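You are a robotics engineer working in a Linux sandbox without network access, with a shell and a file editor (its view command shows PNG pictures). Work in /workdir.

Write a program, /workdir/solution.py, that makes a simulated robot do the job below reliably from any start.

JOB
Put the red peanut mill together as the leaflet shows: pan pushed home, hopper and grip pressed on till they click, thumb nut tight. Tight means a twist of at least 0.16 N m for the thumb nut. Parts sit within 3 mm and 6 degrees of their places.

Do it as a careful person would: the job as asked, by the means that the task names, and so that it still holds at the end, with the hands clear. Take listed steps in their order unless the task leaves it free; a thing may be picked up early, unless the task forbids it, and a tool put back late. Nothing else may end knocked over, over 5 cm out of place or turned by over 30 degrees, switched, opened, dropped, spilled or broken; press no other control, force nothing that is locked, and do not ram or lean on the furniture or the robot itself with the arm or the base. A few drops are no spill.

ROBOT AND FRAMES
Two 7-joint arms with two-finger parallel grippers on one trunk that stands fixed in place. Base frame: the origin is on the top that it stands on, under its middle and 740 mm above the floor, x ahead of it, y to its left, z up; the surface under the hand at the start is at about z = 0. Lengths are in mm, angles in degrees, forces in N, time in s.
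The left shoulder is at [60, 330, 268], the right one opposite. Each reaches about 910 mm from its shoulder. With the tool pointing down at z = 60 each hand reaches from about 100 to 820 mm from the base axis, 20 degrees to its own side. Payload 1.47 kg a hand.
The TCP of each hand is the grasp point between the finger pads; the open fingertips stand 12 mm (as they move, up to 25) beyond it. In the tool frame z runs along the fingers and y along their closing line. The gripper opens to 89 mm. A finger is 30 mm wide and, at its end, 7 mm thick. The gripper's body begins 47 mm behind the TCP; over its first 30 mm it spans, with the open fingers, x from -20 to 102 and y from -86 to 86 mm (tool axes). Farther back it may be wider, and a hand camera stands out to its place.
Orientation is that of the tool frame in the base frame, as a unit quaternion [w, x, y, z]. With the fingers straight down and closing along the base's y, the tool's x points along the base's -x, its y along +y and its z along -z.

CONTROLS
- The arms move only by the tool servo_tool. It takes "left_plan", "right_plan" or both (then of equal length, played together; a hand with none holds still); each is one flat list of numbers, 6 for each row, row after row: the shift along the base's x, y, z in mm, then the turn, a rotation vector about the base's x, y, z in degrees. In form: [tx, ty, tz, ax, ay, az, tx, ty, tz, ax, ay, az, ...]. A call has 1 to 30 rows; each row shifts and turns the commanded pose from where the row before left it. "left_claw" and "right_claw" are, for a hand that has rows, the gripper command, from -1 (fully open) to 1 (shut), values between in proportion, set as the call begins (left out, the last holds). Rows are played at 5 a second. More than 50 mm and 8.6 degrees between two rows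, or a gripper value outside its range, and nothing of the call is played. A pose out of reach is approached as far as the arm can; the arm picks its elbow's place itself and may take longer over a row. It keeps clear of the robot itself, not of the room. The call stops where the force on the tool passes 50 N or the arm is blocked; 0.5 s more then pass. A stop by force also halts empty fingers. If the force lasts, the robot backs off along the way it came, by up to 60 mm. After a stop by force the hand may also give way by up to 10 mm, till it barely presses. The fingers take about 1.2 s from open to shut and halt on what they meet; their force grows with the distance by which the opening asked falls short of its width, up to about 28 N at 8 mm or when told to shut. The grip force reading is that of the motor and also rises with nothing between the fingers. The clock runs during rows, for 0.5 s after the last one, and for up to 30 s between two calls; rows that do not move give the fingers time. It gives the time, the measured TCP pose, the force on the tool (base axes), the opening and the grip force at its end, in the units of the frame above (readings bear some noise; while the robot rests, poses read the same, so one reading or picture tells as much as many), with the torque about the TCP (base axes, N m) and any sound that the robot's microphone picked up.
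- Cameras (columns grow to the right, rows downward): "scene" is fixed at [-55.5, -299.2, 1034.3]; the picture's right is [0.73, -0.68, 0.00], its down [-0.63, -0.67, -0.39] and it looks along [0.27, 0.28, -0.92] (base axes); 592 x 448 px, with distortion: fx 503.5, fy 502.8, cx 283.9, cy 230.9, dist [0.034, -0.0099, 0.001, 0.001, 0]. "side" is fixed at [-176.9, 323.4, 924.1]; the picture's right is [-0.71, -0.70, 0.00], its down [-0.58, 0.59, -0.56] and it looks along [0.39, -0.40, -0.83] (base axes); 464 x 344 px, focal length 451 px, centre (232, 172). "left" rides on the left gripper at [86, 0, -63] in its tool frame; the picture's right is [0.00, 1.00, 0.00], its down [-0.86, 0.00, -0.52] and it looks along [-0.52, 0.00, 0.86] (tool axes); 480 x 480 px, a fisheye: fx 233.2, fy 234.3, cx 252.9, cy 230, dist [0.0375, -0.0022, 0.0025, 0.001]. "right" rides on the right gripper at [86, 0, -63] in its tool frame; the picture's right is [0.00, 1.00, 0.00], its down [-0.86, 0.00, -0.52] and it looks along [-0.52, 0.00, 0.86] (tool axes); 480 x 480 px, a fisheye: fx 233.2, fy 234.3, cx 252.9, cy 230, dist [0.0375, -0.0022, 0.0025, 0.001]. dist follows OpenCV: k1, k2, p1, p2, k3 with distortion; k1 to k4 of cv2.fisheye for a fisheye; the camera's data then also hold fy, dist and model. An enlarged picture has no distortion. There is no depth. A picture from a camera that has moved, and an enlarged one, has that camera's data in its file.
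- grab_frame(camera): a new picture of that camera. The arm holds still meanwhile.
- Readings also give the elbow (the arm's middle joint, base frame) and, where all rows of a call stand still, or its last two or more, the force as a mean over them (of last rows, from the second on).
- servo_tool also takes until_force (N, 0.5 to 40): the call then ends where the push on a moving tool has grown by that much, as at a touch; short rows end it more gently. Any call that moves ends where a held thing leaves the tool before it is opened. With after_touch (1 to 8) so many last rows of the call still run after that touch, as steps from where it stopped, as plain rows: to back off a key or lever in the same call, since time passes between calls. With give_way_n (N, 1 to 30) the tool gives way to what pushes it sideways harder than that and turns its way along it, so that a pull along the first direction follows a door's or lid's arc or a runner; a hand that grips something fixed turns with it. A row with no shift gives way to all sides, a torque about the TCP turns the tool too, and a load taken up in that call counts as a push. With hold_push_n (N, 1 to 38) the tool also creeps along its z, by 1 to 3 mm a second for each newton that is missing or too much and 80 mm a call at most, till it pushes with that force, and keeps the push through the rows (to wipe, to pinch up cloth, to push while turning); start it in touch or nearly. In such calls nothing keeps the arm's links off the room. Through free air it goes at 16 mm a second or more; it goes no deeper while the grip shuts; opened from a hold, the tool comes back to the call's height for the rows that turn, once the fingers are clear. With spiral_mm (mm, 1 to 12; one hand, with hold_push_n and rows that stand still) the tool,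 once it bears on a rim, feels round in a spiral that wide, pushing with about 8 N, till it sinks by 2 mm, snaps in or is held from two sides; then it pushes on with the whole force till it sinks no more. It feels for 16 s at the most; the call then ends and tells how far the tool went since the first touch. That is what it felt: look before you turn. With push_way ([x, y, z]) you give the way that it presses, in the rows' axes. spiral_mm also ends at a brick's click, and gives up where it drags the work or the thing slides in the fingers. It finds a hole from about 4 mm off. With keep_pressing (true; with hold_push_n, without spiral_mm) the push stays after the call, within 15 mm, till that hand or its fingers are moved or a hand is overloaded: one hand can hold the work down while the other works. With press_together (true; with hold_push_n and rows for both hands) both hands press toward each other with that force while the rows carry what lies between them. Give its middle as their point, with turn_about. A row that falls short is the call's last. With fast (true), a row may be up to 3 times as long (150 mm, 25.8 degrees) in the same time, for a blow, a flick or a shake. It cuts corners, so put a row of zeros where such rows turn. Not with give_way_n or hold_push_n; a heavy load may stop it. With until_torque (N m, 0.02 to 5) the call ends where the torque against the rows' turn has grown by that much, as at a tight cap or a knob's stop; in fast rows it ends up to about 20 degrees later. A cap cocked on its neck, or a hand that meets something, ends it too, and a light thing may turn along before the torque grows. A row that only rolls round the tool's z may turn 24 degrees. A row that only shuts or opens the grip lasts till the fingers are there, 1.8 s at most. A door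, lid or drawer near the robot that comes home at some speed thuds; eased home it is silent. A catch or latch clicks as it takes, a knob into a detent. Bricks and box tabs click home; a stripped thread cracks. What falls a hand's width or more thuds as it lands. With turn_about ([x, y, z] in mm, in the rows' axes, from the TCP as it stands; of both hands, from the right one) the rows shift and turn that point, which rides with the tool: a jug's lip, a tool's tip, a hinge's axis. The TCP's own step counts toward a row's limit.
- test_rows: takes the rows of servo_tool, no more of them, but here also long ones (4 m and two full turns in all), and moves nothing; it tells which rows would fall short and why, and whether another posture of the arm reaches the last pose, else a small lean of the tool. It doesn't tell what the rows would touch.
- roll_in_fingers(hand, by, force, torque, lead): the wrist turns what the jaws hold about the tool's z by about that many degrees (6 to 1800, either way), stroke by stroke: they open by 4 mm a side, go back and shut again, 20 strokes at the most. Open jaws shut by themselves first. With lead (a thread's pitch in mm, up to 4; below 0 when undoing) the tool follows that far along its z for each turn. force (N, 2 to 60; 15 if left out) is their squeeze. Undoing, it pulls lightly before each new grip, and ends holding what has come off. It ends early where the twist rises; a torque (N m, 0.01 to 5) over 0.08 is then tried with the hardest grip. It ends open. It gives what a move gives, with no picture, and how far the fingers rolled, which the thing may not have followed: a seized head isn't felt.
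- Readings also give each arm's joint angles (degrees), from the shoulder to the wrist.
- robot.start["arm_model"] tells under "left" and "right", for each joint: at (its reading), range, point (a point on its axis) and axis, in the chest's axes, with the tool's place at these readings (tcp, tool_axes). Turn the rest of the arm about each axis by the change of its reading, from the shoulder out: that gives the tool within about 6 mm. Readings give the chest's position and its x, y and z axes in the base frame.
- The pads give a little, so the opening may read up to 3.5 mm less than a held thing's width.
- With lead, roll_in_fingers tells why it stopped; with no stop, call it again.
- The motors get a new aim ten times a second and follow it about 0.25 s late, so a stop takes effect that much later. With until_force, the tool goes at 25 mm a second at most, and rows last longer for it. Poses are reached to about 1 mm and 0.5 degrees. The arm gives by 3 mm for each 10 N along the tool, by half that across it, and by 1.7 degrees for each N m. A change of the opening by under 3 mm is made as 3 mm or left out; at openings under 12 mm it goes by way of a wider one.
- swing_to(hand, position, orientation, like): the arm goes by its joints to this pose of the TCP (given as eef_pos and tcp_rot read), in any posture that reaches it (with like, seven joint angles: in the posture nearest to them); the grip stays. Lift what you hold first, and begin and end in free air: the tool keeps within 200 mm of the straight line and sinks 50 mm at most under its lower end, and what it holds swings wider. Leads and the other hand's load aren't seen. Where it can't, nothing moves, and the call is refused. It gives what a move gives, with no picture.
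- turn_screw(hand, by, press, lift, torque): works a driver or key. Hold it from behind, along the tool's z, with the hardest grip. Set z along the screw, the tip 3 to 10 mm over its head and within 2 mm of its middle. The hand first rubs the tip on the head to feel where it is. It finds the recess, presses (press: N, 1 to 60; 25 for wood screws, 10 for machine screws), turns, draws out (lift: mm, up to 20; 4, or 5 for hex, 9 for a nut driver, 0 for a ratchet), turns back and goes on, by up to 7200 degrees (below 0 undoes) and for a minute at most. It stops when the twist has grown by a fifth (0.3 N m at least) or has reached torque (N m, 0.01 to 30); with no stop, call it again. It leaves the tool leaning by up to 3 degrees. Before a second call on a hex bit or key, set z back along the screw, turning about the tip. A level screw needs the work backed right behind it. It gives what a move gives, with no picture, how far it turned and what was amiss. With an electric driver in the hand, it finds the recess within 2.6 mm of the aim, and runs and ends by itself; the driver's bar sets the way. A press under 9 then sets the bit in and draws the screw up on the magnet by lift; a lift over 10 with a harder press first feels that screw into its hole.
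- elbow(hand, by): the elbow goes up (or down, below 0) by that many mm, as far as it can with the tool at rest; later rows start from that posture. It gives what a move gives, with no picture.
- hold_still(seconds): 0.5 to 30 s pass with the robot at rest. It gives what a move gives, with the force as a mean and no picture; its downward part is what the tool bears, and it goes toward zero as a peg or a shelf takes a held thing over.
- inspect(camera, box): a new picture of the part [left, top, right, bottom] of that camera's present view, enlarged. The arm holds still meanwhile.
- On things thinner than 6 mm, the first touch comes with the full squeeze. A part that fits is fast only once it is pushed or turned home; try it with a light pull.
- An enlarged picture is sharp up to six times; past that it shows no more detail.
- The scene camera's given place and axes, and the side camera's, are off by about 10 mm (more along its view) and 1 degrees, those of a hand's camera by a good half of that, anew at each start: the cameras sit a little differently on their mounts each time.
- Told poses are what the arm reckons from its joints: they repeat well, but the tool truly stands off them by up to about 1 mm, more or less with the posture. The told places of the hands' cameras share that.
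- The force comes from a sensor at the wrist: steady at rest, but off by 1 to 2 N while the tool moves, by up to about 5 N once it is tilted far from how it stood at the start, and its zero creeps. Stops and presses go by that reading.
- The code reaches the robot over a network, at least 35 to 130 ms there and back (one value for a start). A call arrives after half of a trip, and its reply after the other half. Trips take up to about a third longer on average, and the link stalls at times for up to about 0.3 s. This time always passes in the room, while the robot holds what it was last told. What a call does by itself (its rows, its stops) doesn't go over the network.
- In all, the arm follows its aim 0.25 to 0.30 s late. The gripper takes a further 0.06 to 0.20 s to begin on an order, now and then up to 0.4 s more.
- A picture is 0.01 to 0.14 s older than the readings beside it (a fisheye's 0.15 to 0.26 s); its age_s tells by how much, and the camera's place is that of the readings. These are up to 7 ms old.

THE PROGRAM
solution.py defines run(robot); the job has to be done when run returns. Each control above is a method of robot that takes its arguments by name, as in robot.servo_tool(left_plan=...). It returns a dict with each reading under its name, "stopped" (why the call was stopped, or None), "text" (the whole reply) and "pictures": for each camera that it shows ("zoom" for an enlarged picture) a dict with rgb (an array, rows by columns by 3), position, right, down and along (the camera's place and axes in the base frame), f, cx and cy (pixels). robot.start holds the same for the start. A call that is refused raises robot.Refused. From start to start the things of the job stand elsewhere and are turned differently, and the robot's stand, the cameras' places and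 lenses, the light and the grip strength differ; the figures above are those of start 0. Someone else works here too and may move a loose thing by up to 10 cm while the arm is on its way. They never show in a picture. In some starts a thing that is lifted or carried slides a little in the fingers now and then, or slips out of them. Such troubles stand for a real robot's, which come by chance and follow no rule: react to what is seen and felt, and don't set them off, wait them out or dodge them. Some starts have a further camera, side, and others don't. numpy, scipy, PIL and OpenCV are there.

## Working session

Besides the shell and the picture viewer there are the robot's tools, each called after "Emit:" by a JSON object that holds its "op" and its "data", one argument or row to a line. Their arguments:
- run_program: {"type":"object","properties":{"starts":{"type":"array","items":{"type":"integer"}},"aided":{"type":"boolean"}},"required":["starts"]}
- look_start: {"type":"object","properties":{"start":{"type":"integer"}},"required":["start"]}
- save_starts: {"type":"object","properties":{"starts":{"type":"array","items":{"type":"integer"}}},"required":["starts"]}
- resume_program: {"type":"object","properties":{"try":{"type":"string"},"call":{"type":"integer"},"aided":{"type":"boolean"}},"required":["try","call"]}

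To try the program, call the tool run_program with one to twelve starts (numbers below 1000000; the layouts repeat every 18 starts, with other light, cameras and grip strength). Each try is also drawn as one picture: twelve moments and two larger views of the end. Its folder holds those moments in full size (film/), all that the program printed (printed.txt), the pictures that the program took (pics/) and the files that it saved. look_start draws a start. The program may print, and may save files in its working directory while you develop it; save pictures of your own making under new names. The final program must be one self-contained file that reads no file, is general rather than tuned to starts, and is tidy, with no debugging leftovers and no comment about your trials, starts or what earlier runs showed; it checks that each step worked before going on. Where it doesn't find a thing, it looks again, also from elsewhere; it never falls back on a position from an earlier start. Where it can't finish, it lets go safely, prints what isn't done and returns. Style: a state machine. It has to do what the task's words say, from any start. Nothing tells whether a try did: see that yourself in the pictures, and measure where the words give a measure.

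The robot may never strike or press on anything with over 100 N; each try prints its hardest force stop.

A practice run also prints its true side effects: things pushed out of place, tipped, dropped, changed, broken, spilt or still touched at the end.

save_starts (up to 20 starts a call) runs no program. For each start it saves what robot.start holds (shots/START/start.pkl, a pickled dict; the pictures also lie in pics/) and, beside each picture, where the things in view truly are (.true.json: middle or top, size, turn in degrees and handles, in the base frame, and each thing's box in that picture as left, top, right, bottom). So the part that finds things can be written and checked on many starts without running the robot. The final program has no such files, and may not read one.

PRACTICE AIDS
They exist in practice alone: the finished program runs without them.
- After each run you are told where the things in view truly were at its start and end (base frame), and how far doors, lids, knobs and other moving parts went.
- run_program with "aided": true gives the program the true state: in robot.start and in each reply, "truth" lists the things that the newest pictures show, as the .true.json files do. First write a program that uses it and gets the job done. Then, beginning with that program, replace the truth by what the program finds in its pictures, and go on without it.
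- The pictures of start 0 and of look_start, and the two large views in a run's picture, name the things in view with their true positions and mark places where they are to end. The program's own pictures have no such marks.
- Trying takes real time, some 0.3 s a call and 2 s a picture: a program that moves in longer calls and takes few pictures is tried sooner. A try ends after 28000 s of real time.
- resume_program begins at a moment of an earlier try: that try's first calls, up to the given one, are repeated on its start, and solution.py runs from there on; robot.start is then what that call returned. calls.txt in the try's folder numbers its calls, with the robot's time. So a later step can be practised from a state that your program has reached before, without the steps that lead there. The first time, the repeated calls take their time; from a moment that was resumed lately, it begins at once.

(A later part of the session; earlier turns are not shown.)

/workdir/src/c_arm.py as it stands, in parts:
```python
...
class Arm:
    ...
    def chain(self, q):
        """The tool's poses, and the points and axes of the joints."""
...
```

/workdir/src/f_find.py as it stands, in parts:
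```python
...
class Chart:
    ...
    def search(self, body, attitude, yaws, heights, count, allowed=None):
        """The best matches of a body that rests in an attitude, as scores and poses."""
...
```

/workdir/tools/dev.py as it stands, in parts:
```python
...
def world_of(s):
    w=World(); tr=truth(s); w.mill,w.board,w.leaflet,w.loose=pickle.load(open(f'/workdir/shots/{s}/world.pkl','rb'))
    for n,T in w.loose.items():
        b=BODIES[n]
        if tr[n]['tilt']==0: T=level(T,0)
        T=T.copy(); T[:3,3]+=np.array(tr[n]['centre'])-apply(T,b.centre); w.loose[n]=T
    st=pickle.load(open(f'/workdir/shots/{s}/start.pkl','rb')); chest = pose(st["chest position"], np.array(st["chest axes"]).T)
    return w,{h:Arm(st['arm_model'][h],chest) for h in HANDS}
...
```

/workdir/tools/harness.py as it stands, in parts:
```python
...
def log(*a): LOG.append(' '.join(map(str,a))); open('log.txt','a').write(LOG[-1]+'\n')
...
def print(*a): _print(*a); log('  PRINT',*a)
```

```bash
cd /workdir && cut -c1-260 runs/025_start3/log.txt | sed -n 1,200p
```

```text
0 None survey (sim 0, real 0)
   examine 68 pan [0.62, 0.63] n992 [160.4 228.7  17.3] tilt 0 yaw 65 
   examine 74 hopper [0.72, 0.72] n594 [307.2 254.3  36.4] tilt 0 yaw 0 
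   examine 80 cover [0.79, 0.74] n675 [419.6 214.4  18.3] tilt 0 yaw 0 
   examine 87 crank [0.63, 0.58] n712 [ 437.2 -129.3   21.4] tilt 0 yaw 65 
   examine 93 burr [0.58, 0.63] n929 [ 311.1 -278.5   20.9] tilt 0 yaw -118 
   examine 99 auger [0.22, 0.35] n287 [425.3 317.2  24.4] tilt 107 yaw -1 
   examine 105 auger [0.5, 0.46] n216 [ 382.6 -307.9   52.9] tilt 0 yaw -0 
   examine 111 nut [0.81, 0.77] n341 [385.1 364.4   9.5] tilt 0 yaw -0 
   examine 118 grip [0.57, 0.56] n364 [ 122.2 -155.7   14.9] tilt 83 yaw 59 
118 pan pick (sim 166, real 127)
   begin right cost 2.7 w52 yaw 90 lean 0 at [-0.   2.  35.1] q [83, 21, -5, 101, 2, 58, 102]
   confirm 126 pan [0.62] n502 [-0.5  0.1  0.6] [ 0.2  0.1 -0.1] 
   confirm 129 pan [0.62] n487 [-0.2 -0.4  0.6] [-0.1  0.   0. ] 
   > 131 r  p [178.4, 220.2, 35.6] F [-0.1, 0.0, 0.3] w 52.1
133 pan carry (sim 196, real 148)
   begin right cost 1.1 to [  0.  -79.   11.5] in_mill True q [52, 14, -8, 99, 2, 67, 56]
   measure 142 pan [0.57, 0.51] n765 [-0.5 -0.4  0.6] [0.3 0.2 0.1] [0.50/221 [-0.1  0.1 -0. ]] [0.55/450 [-1.   0.3 -0.5]]
142 pan insert (sim 209, real 163)
   measure 147 pan [0.55, 0.64] n725 [-0.1 -0.3 -0.5] [-0.2 -0.3 -0.2] [0.58/55 [-0.3  0.3  0.4]] [0.62/415 [0.2 0.8 0.3]]
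   ease 160 -39.5:0.4 -37.4:0.9 -35.4:0.4 -33.2:0.2 -31.1:0.8 -29.2:0.9 -26.6:0.4 -15.2:0.7 -5.6:0.6 -3.3:0.5 -1.4:0.1 0.9:0.4
162 pan verify (sim 241, real 188)
   verify 165 pan [0.68, 0.53] n613 [ 0.5  0.9 -1.2] [-0.1 -0.  -0.2] [0.57/464 [-0.1 -0.1 -0.2]] [0.60/442 [0.1 0.8 0.2]]
165 pan press (sim 242, real 190)
   > 166 l  p [495.8, 210.1, 211.6] F [0.0, 0.3, 0.9] w 0.0
   begin left cost 0.4 (0, 0) q [38, 19, -7, 98, 7, 78, -74]
   ease 178 -2.5:0.4 -2.0:0.4/F3,1 -1.9:1.7/F6,1
180 pan verify (sim 279, real 214)
   verify 182 pan [0.48] n227 [ 0.3 -0.8  0.2] [-0.1  0.1 -0.1] [0.59/518 [0.3 1.2 0.2]]
182 burr pick (sim 280, real 215)
   begin right cost 4.3 w51 yaw 30 lean 45 at [-4.5 -2.6 40.1] q [49, -16, -7, 148, -34, 84, -34]
   confirm 185 burr [0.62] n449 [ 1.2 -0.3 -0.4] [-0.3 -0.2  0.4] 
   confirm 188 burr [0.66] n399 [-0.4  0.4  0. ] [ 0.1  0.2 -0.3] 
   > 190 r  p [311.1, -272.4, 48.6] F [-0.4, -0.2, -0.5] w 50.5
192 burr carry (sim 302, real 234)
   begin right cost 1.3 to [ 0.  0. 62.] in_mill True q [79, 34, -12, 74, -22, 107, -41]
   measure 204 burr [0.76, 0.59] n764 [ 0.  -1.1  0.6] [-0.3 -0.2 -0. ] [0.49/528 [ 0.5  0.7 -0.5]] [0.47/720 [ 0.7 -0.  -0.3]]
204 burr insert (sim 319, real 253)
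   measure 208 burr [0.72, 0.59] n743 [-0.5  0.1 -0.7] [-0.  -0.1  0.1] [0.52/324 [-0.3  0.2  0.2]] [0.46/595 [-0.2 -0.6  0.4]]
   ease 218 -14.6:0.1 -13.2:0.3 -10.5:0.2 -9.1:0.3 -6.7:0.6 -5.1:0.3/F-1,2 -3.3:0.6/F0,3 -1.8:0.3 -0.2:0.3/F4,1
220 burr verify (sim 342, real 275)
   verify 223 burr [0.53, 0.57] n803 [0.4 0.  0.4] [ 0.   0.1 -0.1] [0.47/460 [-0.2 -0.1 -0.5]] [0.48/652 [-0.1 -0.3  0.4]]
223 auger pick (sim 343, real 277)
   begin right cost 1.2 w19 yaw -165 lean 15 at [ 4.4  1.2 86.1] q [19, -15, -13, 131, -5, 78, -6]
   confirm 231 auger [0.5] n109 [-0.2 -0.5  0.1] [0.1 0.2 0. ] 
   confirm 234 auger [0.55] n106 [-0.1  0.1  0.3] [-0.2 -0.   0. ] 
   > 236 r  p [387.2, -306.2, 93.5] F [-0.4, 0.4, 0.1] w 17.6
238 auger carry (sim 374, real 301)
   begin right cost 0.3 to [ 0.  0. 62.] in_mill True q [56, 11, -6, 94, 12, 85, 45]
   measure 245 auger [0.54, 0.57] n238 [ 0.1 -1.   0.9] [-0.7 -0.9  0.1] [0.54/994 [-0.6  0.1 -0.1]] [0.52/926 [-0.6  0.4 -0.1]]
245 auger insert (sim 384, real 314)
   measure 249 auger [0.56, 0.51] n226 [ 0.3  0.4 -0.4] [ 0.2 -0.1 -0. ] [0.54/911 [ 0.4 -0.4  0.4]] [0.52/842 [-0.1  0.6  0.5]]
   ease 267 -105.0:0.4 -103.4:0.6 -100.6:0.4 -99.0:0.4 -97.1:0.4 -95.2:0.5 -93.1:0.1 -90.9:0.3 -78.7:0.2 -62.5:0.3 -46.9:0.3 -30.7:0.6 -14.8:0.4 -5.1:0.3 -3.4:0.5 -0.4:0.5/F1,3 0.0:0.5/F3,2
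269 auger verify (sim 414, real 343)
   verify 272 auger [0.55, 0.37] n152 [-0.3 -1.  -0.5] [-0.6 -0.2 -0. ] [0.53/796 [ 0.3 -0.1  0.9]] [0.56/709 [ 0.   0.7 -0.2]]
272 hopper pick (sim 415, real 345)
   begin left cost 1.3 w59 yaw 150 lean 30 at [ 6.  -3.5 54. ] q [33, -12, -11, 135, -6, 86, -5]
   confirm 280 hopper [0.73] n296 [-0.3 -0.5  0. ] [ 0. -0. -0.] 
   confirm 283 hopper [0.72] n272 [0.4 0.6 0.2] [ 0.1 -0.1  0. ] 
   > 285 l  p [313.6, 250.6, 62.3] F [0.0, 0.0, 1.0] w 58.3
287 hopper carry (sim 448, real 370)
   begin left cost 0.3 to [ 0.  0. 74.] in_mill True q [51, 7, -9, 105, 1, 98, 0]
   measure 296 hopper [0.62, 0.66] n440 [ 0.  -0.1  0.3] [-0.1  0.1 -0. ] [0.48/896 [-0.1  0.3  0.4]] [0.46/778 [-0.4  0.1 -0.1]]
296 hopper insert (sim 460, real 383)
   measure 300 hopper [0.64, 0.73] n430 [ 0.   0.6 -0.3] [ 0.3 -0.1  0. ] [0.44/602 [ 0.  -0.1  0.6]] [0.43/503 [-0.7 -0.1 -0. ]]
   ease 310 -14.5:0.2 -12.7:0.2 -11.0:0.3 -8.5:0.9 -7.4:0.4 -5.0:0.3 -3.5:0.1 -1.5:0.3 -1.4:0.4/F6,1
312 hopper verify (sim 483, real 404)
   verify 315 hopper [0.73, 0.72] n517 [-0.2 -0.3  1.7] [ 0.1  0.  -0. ] [0.42/621 [-0.1  0.2  0.2]] [0.47/408 [-0.7  0.1  0.1]]
315 hopper press (sim 484, real 406)
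   POSTURE OFF 318 [ 32. -52. -18.  96.  -4.  99. -90.] [-0.3, -44.9, -13.7, 95.5, 16.2, 101.4, -110.0]
   begin left cost 0.1 (46, 0) q [52, -21, -7, 127, -3, 75, 3]
   > 330 l ['heard: snap'] p [332.3, 77.5, 160.7] F [-3.8, 1.5, 16.8] w 48.1
   ease 330 -2.0:0.4 -1.0:0.2 -0.7:0.3/F3,0 -0.6:0.9/F6,2 2.3:1.1/F5,1 -0.9:1.4/F14,2 1.3:1.2/F16,4
   > 331 l ['stopped in row 1 (left hand): the held thing left the tool'] p [330.2, 79.9, 164.2] F [0.2, 0.0, 0.6] w 45.6
333 hopper verify (sim 518, real 429)
   verify 335 hopper [0.84] n270 [0.1 0.  0.3] [ 0.1  0.1 -0. ] [0.50/624 [0.4 0.1 0.7]]
335 cover pick (sim 519, real 431)
   begin left cost 1.9 w59 yaw 165 lean 0 at [ 0.  -0.  29.9] q [29, -13, -11, 141, -3, 52, 5]
   confirm 339 cover [0.78] n337 [-0.1  0.4  0.1] [ 0.3 -0.  -0. ] 
   confirm 342 cover [0.74] n335 [ 0.2 -0.1 -0.1] [-0.4  0.1  0. ] 
   > 344 l  p [419.4, 214.3, 38.8] F [0.1, 0.3, 1.0] w 58.9
346 cover carry (sim 542, real 448)
   begin left cost 0.1 to [  0.   0. 123.] in_mill True q [51, -19, -8, 137, -3, 62, 3]
   measure 354 cover [0.47, 0.46] n714 [-0.1 -0.4 -0.4] [ 0.5 -0.3  0. ] [0.50/779 [-0.   0.2  0.7]] [0.53/873 [-0.2  0.1 -0.3]]
354 cover insert (sim 552, real 459)
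   measure 358 cover [0.56, 0.5] n708 [-0.6 -0.  -0. ] [-0.2 -0.1 -0. ] [0.48/684 [-0.7  0.2  0.9]] [0.62/354 [-0.8 -0.5 -0.2]]
   ease 371 -31.2:0.5 -28.8:0.5 -26.6:0.4 -24.3:0.6 -23.3:0.3 -20.9:0.2 -18.9:0.2 -15.3:0.2 -4.1:0.3 -3.2:0.4 -1.0:0.4 -0.4:0.2/F3,1
373 cover verify (sim 572, real 476)
   verify 376 cover [0.57, 0.52] n605 [ 0.1 -0.1  0.6] [ 0.4 -0.4 -0. ] [0.50/612 [0.2 0.8 0.8]] [0.50/504 [-0.6  0.1 -0.4]]
376 crank gauge (sim 574, real 479)
   gauge 383 square [0.8, 0.74] n473 [-0.1  0.3  0.8] [-0.   0.1 21.8] 
   square -8.2
383 crank pick (sim 583, real 485)
   begin right cost 2.2 w29 yaw -165 lean 0 at [ 0.  0. 28.] q [36, -8, -11, 137, -2, 52, -53]
   confirm 387 crank [0.53] n370 [0.4 0.1 0.1] [-0.   0.2 -0.1] 
   confirm 390 crank [0.54] n356 [-0.   0.1  0.2] [ 0.5  0.  -0.1] 
   > 392 r  p [422.1, -162.2, 36.5] F [0.3, 0.2, -0.9] w 28.9
394 crank carry (sim 605, real 499)
   begin right cost 0.1 to [  0.    0.  143.3] in_mill True q [64, 4, -7, 113, 1, 62, -29]
   measure 401 crank [0.58, 0.47] n667 [ 1.  -0.7  0.7] [-0.2 -0.2  0.3] [0.49/570 [-0.3  0.7  0.4]] [0.52/820 [-0.   0.5  0.1]]
401 crank insert (sim 614, real 508)
   measure 405 crank [0.57, 0.57] n642 [-0.2  0.2 -0.1] [-0.  -0.1  0. ] [0.49/552 [-0.1  0.5  0.4]] [0.52/356 [-0.2  0.6  0.6]]
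   ease 418 -23.0:0.6 -20.5:0.4 -19.6:0.4 -17.3:0.4 -14.8:0.1 -12.6:0.1 -11.0:0.4 -8.8:0.3 -5.2:0.4 -2.6:0.5 -1.4:0.4 -0.1:0.4/F3,0
422 crank verify (sim 635, real 529)
   verify 425 crank [0.49, 0.54] n680 [ 0.2 -0.1  0.6] [ 0.1  3.8 -1.8] [0.50/675 [-0.1 -0.1  0.4]] [0.50/728 [-0.1 -0.1  0.4]]
425 nut pick (sim 636, real 531)
   begin left cost 1.9 w27 yaw 180 lean 0 at [ 0.  -0.  27.1] q [6, -23, -13, 151, -6, 52, -1]
   confirm 429 nut [0.75] n173 [0.1 0.3 0.2] [ 0.  -0.1 -0. ] 
   confirm 432 nut [0.72] n169 [-0.  -0.4  0.1] [-0.1 -0.1 -0. ] 
   > 434 l  p [385.1, 364.6, 28.9] F [0.0, 0.4, 0.9] w 26.7
436 nut carry (sim 659, real 546)
   begin left cost 0.1 to [  0.   0. 163.] in_mill True q [51, -19, -8, 137, -3, 61, 3]
   measure 445 nut [0.67, 0.5] n321 [-0.3  0.4 -1.8] [ 0.3 -0.  -0. ] [0.52/1177 [-0.2  0.4  0.8]] [0.54/1286 [-0.5 -0.1 -0.1]]
445 nut insert (sim 672, real 559)
   measure 449 nut [0.64, 0.53] n319 [ 0.  -0.4  0.5] [-0.2 -0.1  0. ] [0.53/1046 [-0.5  0.5  0.3]] [0.61/741 [-0.4 -0.1  0.4]]
   ease 454 -4.9:0.5 -3.5:0.4 -1.3:0.2 0.8:0.1
   > 455 roll_in_fingers ['fingers rolled: 1053.0', 'strokes: 7']
   > 456 roll_in_fingers ['fingers rolled: 910.0', 'strokes: 6']
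   > 457 roll_in_fingers ['fingers rolled: 309.0', 'strokes: 4', 'stopped: the twist at the wrist rose to the torque asked for']
459 nut verify (sim 848, real 735)
   verify 462 nut [0.69, 0.77] n349 [ 0.1  0.1 -0.4] [ 0.2 -0.1 -0. ] [0.52/922 [0.1 0.5 1. ]] [0.53/751 [ 0.2 -1.   1.3]]
462 grip pick (sim 849, real 738)
   begin right cost 3.0 w29 yaw -165 lean -45 at [-18.4  -4.9  36.2] q [71, -12, -6, 142, 0, 89, -18]
   confirm 466 grip [0.53] n201 [ 1.  -0.2 -0.3] [ 0.   0.1 -0.1] 
   confirm 469 grip [0.35] n174 [ 0.2 -0.2 -0.3] [ 0.  -0.  -0.3] 
   > 471 r  p [129.5, -140.3, 34.2] F [0.0, -0.1, -1.1] w 28.9
473 grip carry (sim 876, real 756)
   begin right cost 1.1 to [ 75.7  -2.5 149.7] in_mill True q [66, -3, -7, 140, 3, 1, -5]
   measure 481 grip [0.42, 0.43] n369 [-1.4  0.1 -2.4] [0.2 2.8 0. ] [0.47/525 [-0.1 -0.6  0.8]] [0.44/1231 [-0.3  0.3 -0.3]]
481 grip insert (sim 888, real 768)
   measure 485 grip [0.44, 0.47] n369 [-0.2 -0.2 -0.4] [ 0.3  0.4 -0.1] [0.50/461 [ 0.1 -0.6  0.6]] [0.46/961 [ 0.1 -0.2  0.4]]
   ease 491 -17.2:2.0/F-2,2 -20.4:0.9/F1,2 -14.8:0.5/F1,2 -14.5:0.2/F3,3 -13.9:1.0/F6,2
   measure 495 grip [0.43, 0.45] n366 [ 1.2 -0.1  0.4] [-0.2 -2.6  0. ] [0.36/439 [-1.  -0.9  0.5]] [0.39/899 [-0.2  0.4  0.2]]
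   measure 499 grip [0.48, 0.04] n361 [-3.6  1.6  2. ] [ 2.4  5.6 -0.1] [0.09/483 [-0.4  2.6 -0.2]] [0.36/948 [-0.4  0.6  0.4]]
   measure 503 grip [0.39, 0.49] n333 [ 4.9  2.6 -1. ] [ 0.3 -2.   0.9] [0.32/522 [ 3.2 -3.5 -0.4]] [0.30/1145 [-1.   1.2  0.4]]
   ease 505 -17.0:4.9/F7,8
   > 506 r ['stops so far: 1, the hardest at 50 N', 'stopped in row 2 (right hand): the force on the tool passed its limit at 50 N (the readings are from after the'] p [284.7, 114.9, 158.3] F [-22.7, -0.3, -16.6] w 27.5
   > 507 hold_still ['stops so far: 2, the hardest at 50 N', 'stopped (right hand): the force on the tool passed its limit at 50 N (the readings are from after the stop); t']
   measure 509 grip [0.2, 0.36] n281 [-1.6  0.5 -7.3] [ 3.5  2.9 -1.3] [0.12/664 [1.5 1.  0.4]] [0.28/1118 [-1.1 -6.7  0.7]]
  PRINT grip, insert: it has shifted in the fingers
!! TROUBLE
509 grip recover (sim 915, real 817)
   > 510 r ['stops so far: 2, the hardest at 50 N'] p [357.6, 132.6, 227.4] F [0.4, -0.4, -1.8] w 27.5
   > 511 r ['stops so far: 2, the hardest at 50 N'] p [353.4, 135.9, 237.2] F [-0.2, -0.2, -1.1] w 27.5
511 grip carry (sim 922, real 824)
   > 512 swing_to ['stops so far: 2, the hardest at 50 N']
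   begin right cost 1.0 to [ 75.5  -2.5 149.7] in_mill True q [65, -4, -7, 138, -15, 7, 9]
   > 513 swing_to ['stops so far: 2, the hardest at 50 N']
   > 514 hold_still ['stops so far: 2, the hardest at 50 N']
   measure 516 grip [0.36, 0.37] n348 [13.2 -6.4  1.2] [ -7.  -19.2   0.5] [0.19/572 [ 2.3 -1.6 -0.1]] [0.32/1245 [-2.4 -6.2  0.8]]
516 grip insert (sim 925, real 831)
   > 517 r ['stops so far: 2, the hardest at 50 N'] p [340.3, 136.3, 224.7] F [0.3, 0.1, -0.9] w 27.5
   > 518 hold_still ['stops so far: 2, the hardest at 50 N']
   measure 520 grip [0.36, 0.38] n360 [-7.7  2.8 -3.9] [ 4.8 12.8 -0.9] [0.18/526 [ 2.  -1.6 -0.5]] [0.31/997 [-1.5 -6.9  0.6]]
   > 521 r ['stops so far: 2, the hardest at 50 N'] p [340.8, 134.3, 223.3] F [0.0, -0.2, -1.1] w 27.5
   > 522 hold_still ['stops so far: 2, the hardest at 50 N']
   measure 524 grip [0.3, 0.38] n357 [-7.9  2.1 -4.6] [ 4.4 10.5 -1.1] [0.18/529 [ 0.4 -1.7  1.2]] [0.31/984 [-1.4 -6.8  0.7]]
   > 525 r ['stops so far: 2, the hardest at 50 N'] p [340.5, 134.5, 223.9] F [-0.1, -0.3, -1.3] w 27.5
   > 526 r ['stops so far: 2, the hardest at 50 N'] p [341.0, 134.4, 221.0] F [0.4, -0.2, -1.2] w 27.5
   > 527 r ['stops so far: 2, the hardest at 50 N'] p [340.5, 134.4, 218.2] F [0.2, 0.0, -0.5] w 27.5
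   > 528 r ['stops so far: 2, the hardest at 50 N'] p [340.8, 134.4, 217.2] F [-0.3, -0.9, -1.2] w 27.5
   > 529 r ['stops so far: 2, the hardest at 50 N'] p [340.6, 134.5, 214.7] F [0.0, -0.1, -1.1] w 27.5
   > 530 r ['stops so far: 2, the hardest at 50 N'] p [340.3, 134.4, 212.9] F [-0.1, -0.4, -1.0] w 27.5
   > 531 r ['stops so far: 2, the hardest at 50 N'] p [340.4, 134.4, 210.4] F [-0.1, -0.2, -1.5] w 27.5
   > 532 r ['stops so far: 2, the hardest at 50 N'] p [340.6, 134.4, 208.2] F [-0.1, -0.2, -1.3] w 27.5
   > 533 r ['stops so far: 2, the hardest at 50 N'] p [340.4, 134.5, 206.9] F [-0.3, -0.2, -1.1] w 27.5
   > 534 r ['stops so far: 2, the hardest at 50 N'] p [340.2, 134.2, 204.1] F [-0.2, 0.0, -1.0] w 27.5
   > 535 r ['stops so far: 2, the hardest at 50 N'] p [340.9, 134.2, 203.3] F [0.3, -0.6, -1.2] w 27.5
   > 536 r ['stops so far: 2, the hardest at 50 N'] p [340.0, 134.7, 200.3] F [-0.8, 0.1, -1.8] w 27.5
   ease 536 -19.3:0.6 -16.5:0.1 -15.5:0.4 -13.0:0.3 -11.2:0.2 -8.7:0.1 -6.5:0.2 -5.2:0.2 -2.4:0.2 -1.6:0.5 1.4:0.6
   > 537 r ['heard: thud', 'stops so far: 2, the hardest at 50 N'] p [340.4, 134.3, 200.5] F [-0.3, 0.0, -1.1] w 43.2
   > 538 r ['stops so far: 2, the hardest at 50 N'] p [339.8, 134.6, 234.7] F [-0.3, -0.1, -1.1] w 43.2
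538 grip verify (sim 949, real 858)
   > 539 hold_still ['stops so far: 2, the hardest at 50 N']
   verify 541 grip [0.07, 0.03] n365 [1.4 0.4 0.9] [-1.6  1.7  0.1] [0.17/806 [ 0.1 -2.8 -0.1]] [0.35/1082 [-1.4 -7.6  0.2]]
   > 542 swing_to ['stops so far: 2, the hardest at 50 N']
   > 543 swing_to ['stops so far: 2, the hardest at 50 N']
   > 544 swing_to ['stops so far: 2, the hardest at 50 N']
   > 545 swing_to ['stops so far: 2, the hardest at 50 N']
   > 546 hold_still ['stops so far: 2, the hardest at 50 N']
   > 548 swing_to ['stops so far: 2, the hardest at 50 N']
   > 549 hold_still ['stops so far: 2, the hardest at 50 N']
  PRINT grip, verify: the mill isn't where it was
!! TROUBLE
550 grip follow_mill (sim 962, real 872)
550 grip recover (sim 962, real 872)
550 grip press (sim 962, real 872)
   > 551 l ['stops so far: 2, the hardest at 50 N'] p [360.4, 139.3, 323.0] F [0.0, 0.7, 0.9] w 0.0
   > 552 swing_to ['stops so far: 2, the hardest at 50 N']
   begin left cost 0.1 (0, 0) q [40, -28, -9, 122, -1, 84, 3]
   > 553 l ['stops so far: 2, the hardest at 50 N'] p [350.2, 155.9, 228.4] F [-0.1, 0.4, 1.0] w 0.0
   > 554 l ['stops so far: 2, the hardest at 50 N'] p [350.9, 156.7, 224.7] F [0.1, 0.5, 1.0] w 0.0
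   > 555 l ['stops so far: 2, the hardest at 50 N'] p [350.5, 155.8, 222.2] F [-0.2, 0.0, 0.9] w 0.0
   > 556 l ['stops so far: 2, the hardest at 50 N'] p [351.7, 155.5, 221.2] F [-0.2, 0.0, 0.9] w 0.0
   > 557 l ['stops so far: 2, the hardest at 50 N'] p [350.7, 155.6, 219.1] F [-0.1, 0.2, 0.8] w 0.0
   > 558 l ['stops so far: 2, the hardest at 50 N'] p [351.5, 155.5, 218.1] F [0.0, 0.4, 1.0] w 0.0
   > 559 l ['stops so far: 2, the hardest at 50 N'] p [351.6, 155.5, 217.1] F [0.0, 0.1, 1.1] w 0.0
   > 560 l ['stops so far: 2, the hardest at 50 N'] p [351.2, 155.8, 214.9] F [0.0, 0.2, 0.9] w 0.0
   > 561 l ['stops so far: 2, the hardest at 50 N'] p [351.3, 155.9, 213.9] F [0.1, 0.4, 0.9] w 0.0
   > 562 l ['stops so far: 2, the hardest at 50 N'] p [350.9, 154.8, 211.7] F [0.0, 0.5, 1.2] w 0.0
```

```bash
cd /workdir && grep -n "crank" runs/025_start8/log.txt | head -5; awk '/^363 crank/,0' runs/025_start8/log.txt | cut -c1-250 | head -40; ls runs/025_start8 | head -80 | tr '\n' ' '; sed -n 405,416p runs/025_start8/calls.txt | cut -c1-400
```

```text
6:   examine 86 crank [0.65, 0.67] n728 [397.  -83.1  29.7] tilt 0 yaw 165 
95:363 crank gauge (sim 529, real 449)
98:370 crank pick (sim 538, real 455)
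100:   confirm 375 crank [0.69] n370 [ 0.8  0.4 -0.4] [ 0.9 -0.4 -0. ] 
101:   confirm 378 crank [0.54] n360 [ 0.5 -0.1 -0.1] [-0.3 -0.1  0. ] 
363 crank gauge (sim 529, real 449)
   gauge 370 square [0.74, 0.62] n449 [ 0.3 -0.6  0.6] [ 0.1  0.  -7.4] 
   square -37.4
370 crank pick (sim 538, real 455)
   begin right cost 1.8 w29 yaw 15 lean 0 at [-0.  -0.  26.5] q [43, -2, -10, 129, 0, 53, 33]
   confirm 375 crank [0.69] n370 [ 0.8  0.4 -0.4] [ 0.9 -0.4 -0. ] 
   confirm 378 crank [0.54] n360 [ 0.5 -0.1 -0.1] [-0.3 -0.1  0. ] 
   > 380 r  p [431.0, -91.6, 42.7] F [0.2, -1.0, -0.3] w 28.9
382 crank carry (sim 563, real 474)
   POSTURE OFF 384 [ 60.  -0.  -7. 119.  -0.  61.  91.] [47.4, -0.3, 5.5, 118.9, -0.2, 61.3, 90.6]
   begin right cost 0.2 to [  0.    0.  143.3] in_mill True q [60, 0, -7, 119, 0, 61, 91]
   measure 389 crank [0.51, 0.53] n681 [ 0.1 -1.  -0.1] [-0.1  0.8  1.1] [0.50/784 [-0.2 -0.4  1.1]] [0.49/924 [-0.5  1.4  0. ]]
389 crank insert (sim 572, real 483)
   measure 393 crank [0.47, 0.59] n675 [ 0.1 -0.2 -0.2] [ 0.5 -0.  -0. ] [0.50/768 [ 0.2 -1.3  1.5]] [0.50/488 [ 0.1  0.3 -0.2]]
   ease 406 -22.9:0.8 -20.6:0.4 -19.5:0.3 -16.9:0.1 -14.0:0.2 -13.1:0.3 -10.5:0.3 -9.1:0.3 -5.7:0.3 -2.8:0.4 -0.8:0.5 0.3:0.4/F2,0
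   > 410 r ['stopped in row 1 (right hand): touch'] p [341.1, 39.9, 177.6] F [0.6, -0.9, -0.1] w 28.9
  PRINT crank, insert: the crank wouldn't turn
!! TROUBLE
410 crank recover (sim 590, real 504)
411 crank carry (sim 593, real 506)
   POSTURE OFF 413 [ 60.  -1.  -8. 119.   1.  61.  91.] [46.0, -0.6, 6.4, 119.3, 1.0, 61.3, 90.7]
   begin right cost 0.2 to [ -0.7   1.  143.3] in_mill True q [60, -1, -8, 119, 1, 61, 91]
   measure 417 crank [0.5, 0.52] n681 [-0.1  0.3  0.3] [-0.2  0.4 -0.2] [0.49/794 [ 0.1 -1.4  1.1]] [0.50/926 [-0.1  0.3  0.2]]
417 crank insert (sim 599, real 514)
   measure 421 crank [0.49, 0.58] n677 [ 0.3 -0.2 -0.1] [ 0.3 -0.1 -0. ] [0.51/769 [ 0.2 -1.2  1. ]] [0.51/498 [0.3 0.2 0.1]]
   > 431 r ['stopped in row 1 (right hand): touch'] p [341.1, 39.1, 187.6] F [0.5, -1.2, -0.1] w 28.9
   ease 431 -23.4:0.4 -21.0:0.9 -19.3:0.2 -16.5:0.2 -15.2:0.5 -12.7:0.2 -11.4:0.4 -9.9:0.5/F2,0 -9.9:0.4
   measure 435 crank [0.46, 0.55] n673 [-0.3  0.1 -0.1] [0.2 0.1 0. ] [0.51/738 [ 0.1 -1.2  1.3]] [0.53/573 [0.2 0.2 0.1]]
   > 439 r ['stopped in row 1 (right hand): touch'] p [341.5, 39.6, 187.7] F [-0.1, -1.0, -0.1] w 28.9
   ease 439 -11.1:0.2 -9.8:0.7/F2,1 -9.9:0.8
   measure 443 crank [0.47, 0.55] n670 [-0.  -0.1  0. ] [-0.  0. -0.] [0.52/743 [ 0.1 -1.3  1.2]] [0.53/576 [0.2 0.1 0.1]]
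   > 447 r ['stopped in row 1 (right hand): touch'] p [340.9, 39.2, 187.4] F [0.7, -0.9, -0.3] w 28.9
   ease 447 -11.1:0.7 -9.7:0.5/F3,1 -9.6:0.5
   measure 451 crank [0.46, 0.56] n670 [0.  0.1 0.1] [ 0.   0.1 -0. ] [0.51/760 [-0.2 -1.5  1.1]] [0.55/572 [ 0.3 -0.1 -0.3]]
   > 455 r ['stopped in row 1 (right hand): touch'] p [341.4, 39.5, 187.4] F [0.1, -1.5, 0.1] w 28.9
   ease 455 -11.2:0.3 -9.8:0.3/F2,0 -9.8:0.1
   measure 459 crank [0.46, 0.55] n668 [-0.1  0.  -0.1] [-0.  0. -0.] [0.52/740 [-0.2 -1.2  1.2]] [0.53/573 [ 0.3  0.1 -0.2]]
   > 463 r ['stopped in row 1 (right hand): touch'] p [342.0, 38.9, 187.6] F [0.1, -1.3, 0.8] w 28.9
   ease 463 -11.6:0.2 -9.8:0.1 -9.9:0.4/F2,0
   measure 467 crank [0.45, 0.55] n674 [0.3 0.  0.2] [-0.1 -0.  -0.1] [0.52/740 [ 0.3 -1.3  0.9]] [0.54/579 [0.2 0.3 0.1]]
0067_pan_examine.jpg 0067_pan_examine.pkl 0073_hopper_examine.jpg 0073_hopper_examine.pkl 0079_cover_examine.jpg 0079_cover_examine.pkl 0086_crank_examine.jpg 0086_crank_examine.pkl 0092_burr_examine.jpg 0092_burr_examine.pkl 0098_auger_examine.jpg 0098_auger_examine.pkl 0104_nut_examine.jpg 0104_nut_examine.pkl 0110_grip_examine.jpg 0110_grip_examine.pkl 0114_pan_confirm.jpg 0114_pan_confirm.pkl 0117_pan_confirm.jpg 0117_pan_confirm.pkl 0126_pan_measure.jpg 0126_pan_measure.pkl 0131_pan_measure.jpg 0131_pan_measure.pkl 0152_pan_verify.jpg 0152_pan_verify.pkl 0166_pan_verify.jpg 0166_pan_verify.pkl 0171_burr_confirm.jpg 0171_burr_confirm.pkl 0174_burr_confirm.jpg 0174_burr_confirm.pkl 0187_burr_measure.jpg 0187_burr_measure.pkl 0191_burr_measure.jpg 0191_burr_measure.pkl 0206_burr_verify.jpg 0206_burr_verify.pkl 0214_auger_confirm.jpg 0214_auger_confirm.pkl 0217_auger_confirm.jpg 0217_auger_confirm.pkl 0227_auger_measure.jpg 0227_auger_measure.pkl 0231_auger_measure.jpg 0231_auger_measure.pkl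 0249_auger_measure.jpg 0249_auger_measure.pkl 0259_auger_verify.jpg 0259_auger_verify.pkl 0263_hopper_confirm.jpg 0263_hopper_confirm.pkl 0266_hopper_confirm.jpg 0266_hopper_confirm.pkl 0280_hopper_measure.jpg 0280_hopper_measure.pkl 0284_hopper_measure.jpg 0284_hopper_measure.pkl 0288_hopper_measure.jpg 0288_hopper_measure.pkl 0303_hopper_verify.jpg 0303_hopper_verify.pkl 0324_hopper_verify.jpg 0324_hopper_verify.pkl 0328_cover_confirm.jpg 0328_cover_confirm.pkl 0331_cover_confirm.jpg 0331_cover_confirm.pkl 0341_cover_measure.jpg 0341_cover_measure.pkl 0345_cover_measure.jpg 0345_cover_measure.pkl 0363_cover_verify.jpg 0363_cover_verify.pkl 0370_square_gauge.jpg 0370_square_gauge.pkl 0375_crank_confirm.jpg 0375_crank_confirm.pkl 0378_crank_confirm.jpg 0378_crank_confirm.pkl 405 586.0 s servo_tool
406 586.8 s servo_tool
407 587.6 s servo_tool
408 588.4 s servo_tool
409 589.2 s servo_tool
410 590.3 s servo_tool
411 592.6 s servo_tool
412 594.8 s swing_to
413 595.9 s swing_to
414 598.3 s swing_to
415 599.3 s hold_still
416 599.4 s inspect
```

```bash
cd /workdir && cat > tools/t5.py <<'EOF'
exec(open('/workdir/tools/dev.py').read())
import re
w,arms=world_of(3); arm=arms['right']
def sv(q):
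    T,p,a=arm.chain(q); J=np.concatenate([np.cross(a,p[:,5:6]*0+ (T[:,None,:3,3]-200*T[:,None,:3,2])-p)/300,a],2); return np.linalg.svd(J,compute_uv=False)[:,-1]
qs=[]
for f in glob.glob('runs/02[1-5]*/log.txt'):
    for l in open(f):
        m=re.search(r'begin (\w+).* q (\[.*\])',l)
        if m: qs.append(json.loads(m[2]))
qs=np.array(qs,float); s=sv(qs)
for i in np.argsort(s)[:14]: print(qs[i].astype(int),round(s[i],3))
print(np.percentile(s,[10,25,50,75,90]))
for q in ([0,-10,0,155,170,-20,0],[0,-10,0,155,90,5,0],[0,-30,0,140,0,0,0],[0,-30,0,140,0,10,0],[0,0,0,140,0,20,0],[0,0,0,40,0,80,0],[0,0,0,165,0,80,0],[0,0,90,120,0,80,0]): print(q,sv(np.array(q,float)).round(3))
EOF
python3 tools/t5.py
```

```text
[ 66  -3  -7 140   3   1  -5] 0.094
[ 65  -4  -7 138 -15   7   9] 0.155
[75 44 -5 58  3 78 -4] 0.251
[ 50  35  -2  71  18 116  23] 0.329
[ 50  35  -3  72  18 115  23] 0.335
[ 79  34 -12  74 -22 107 -41] 0.351
[ 70  27 -11  91 -12  62  92] 0.446
[56 11 -6 94 12 85 45] 0.451
[ 38  19  -7  98   7  78 -74] 0.47
[ 80  21 -12  95 -30  95 -46] 0.472
[52 14 -8 99  2 67 56] 0.478
[ 62  18  -6 101   2  61 -20] 0.491
[ 83  21  -5 101   2  58 102] 0.494
[ 51   7  -9 105   1  98   0] 0.496
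[0.45 0.53 0.56 0.58 0.6 ]
[0, -10, 0, 155, 170, -20, 0] [0.17]
[0, -10, 0, 155, 90, 5, 0] [0.11]
[0, -30, 0, 140, 0, 0, 0] [0.3]
[0, -30, 0, 140, 0, 10, 0] [0.35]
[0, 0, 0, 140, 0, 20, 0] [0.28]
[0, 0, 0, 40, 0, 80, 0] [0.13]
[0, 0, 0, 165, 0, 80, 0] [0.47]
[0, 0, 90, 120, 0, 80, 0] [0.]
```

```bash
cd /workdir && ls runs/025_start3 | grep -v -E "jpg|pkl" ; ls runs/025_start3/film; ls runs/025_start3/pics | tail -5; du -sh runs; df -h . | tail -1; cat runs/025_start3/printed.txt | head -20
```

```text
calls.txt
film
film.png
log.txt
pics
printed.txt
solution.py
00_0s.png
01_43s.png
02_84s.png
03_118s.png
04_170s.png
05_241s.png
06_336s.png
07_466s.png
08_640s.png
09_808s.png
10_953s.png
11_1091s.png
592_zoom.png
599_zoom.json
599_zoom.png
602_zoom.json
602_zoom.png
1.3G	runs
/dev/vda        252G  2.7G   79G   4% /
grip, insert: it has shifted in the fingers
grip, verify: the mill isn't where it was
grip, press: it wasn't felt to go home
grip, press: it wasn't felt to go home
grip, press: it wasn't felt to go home
grip, press: it wasn't felt to go home
grip, press: it wasn't felt to go home
Not done: grip
```

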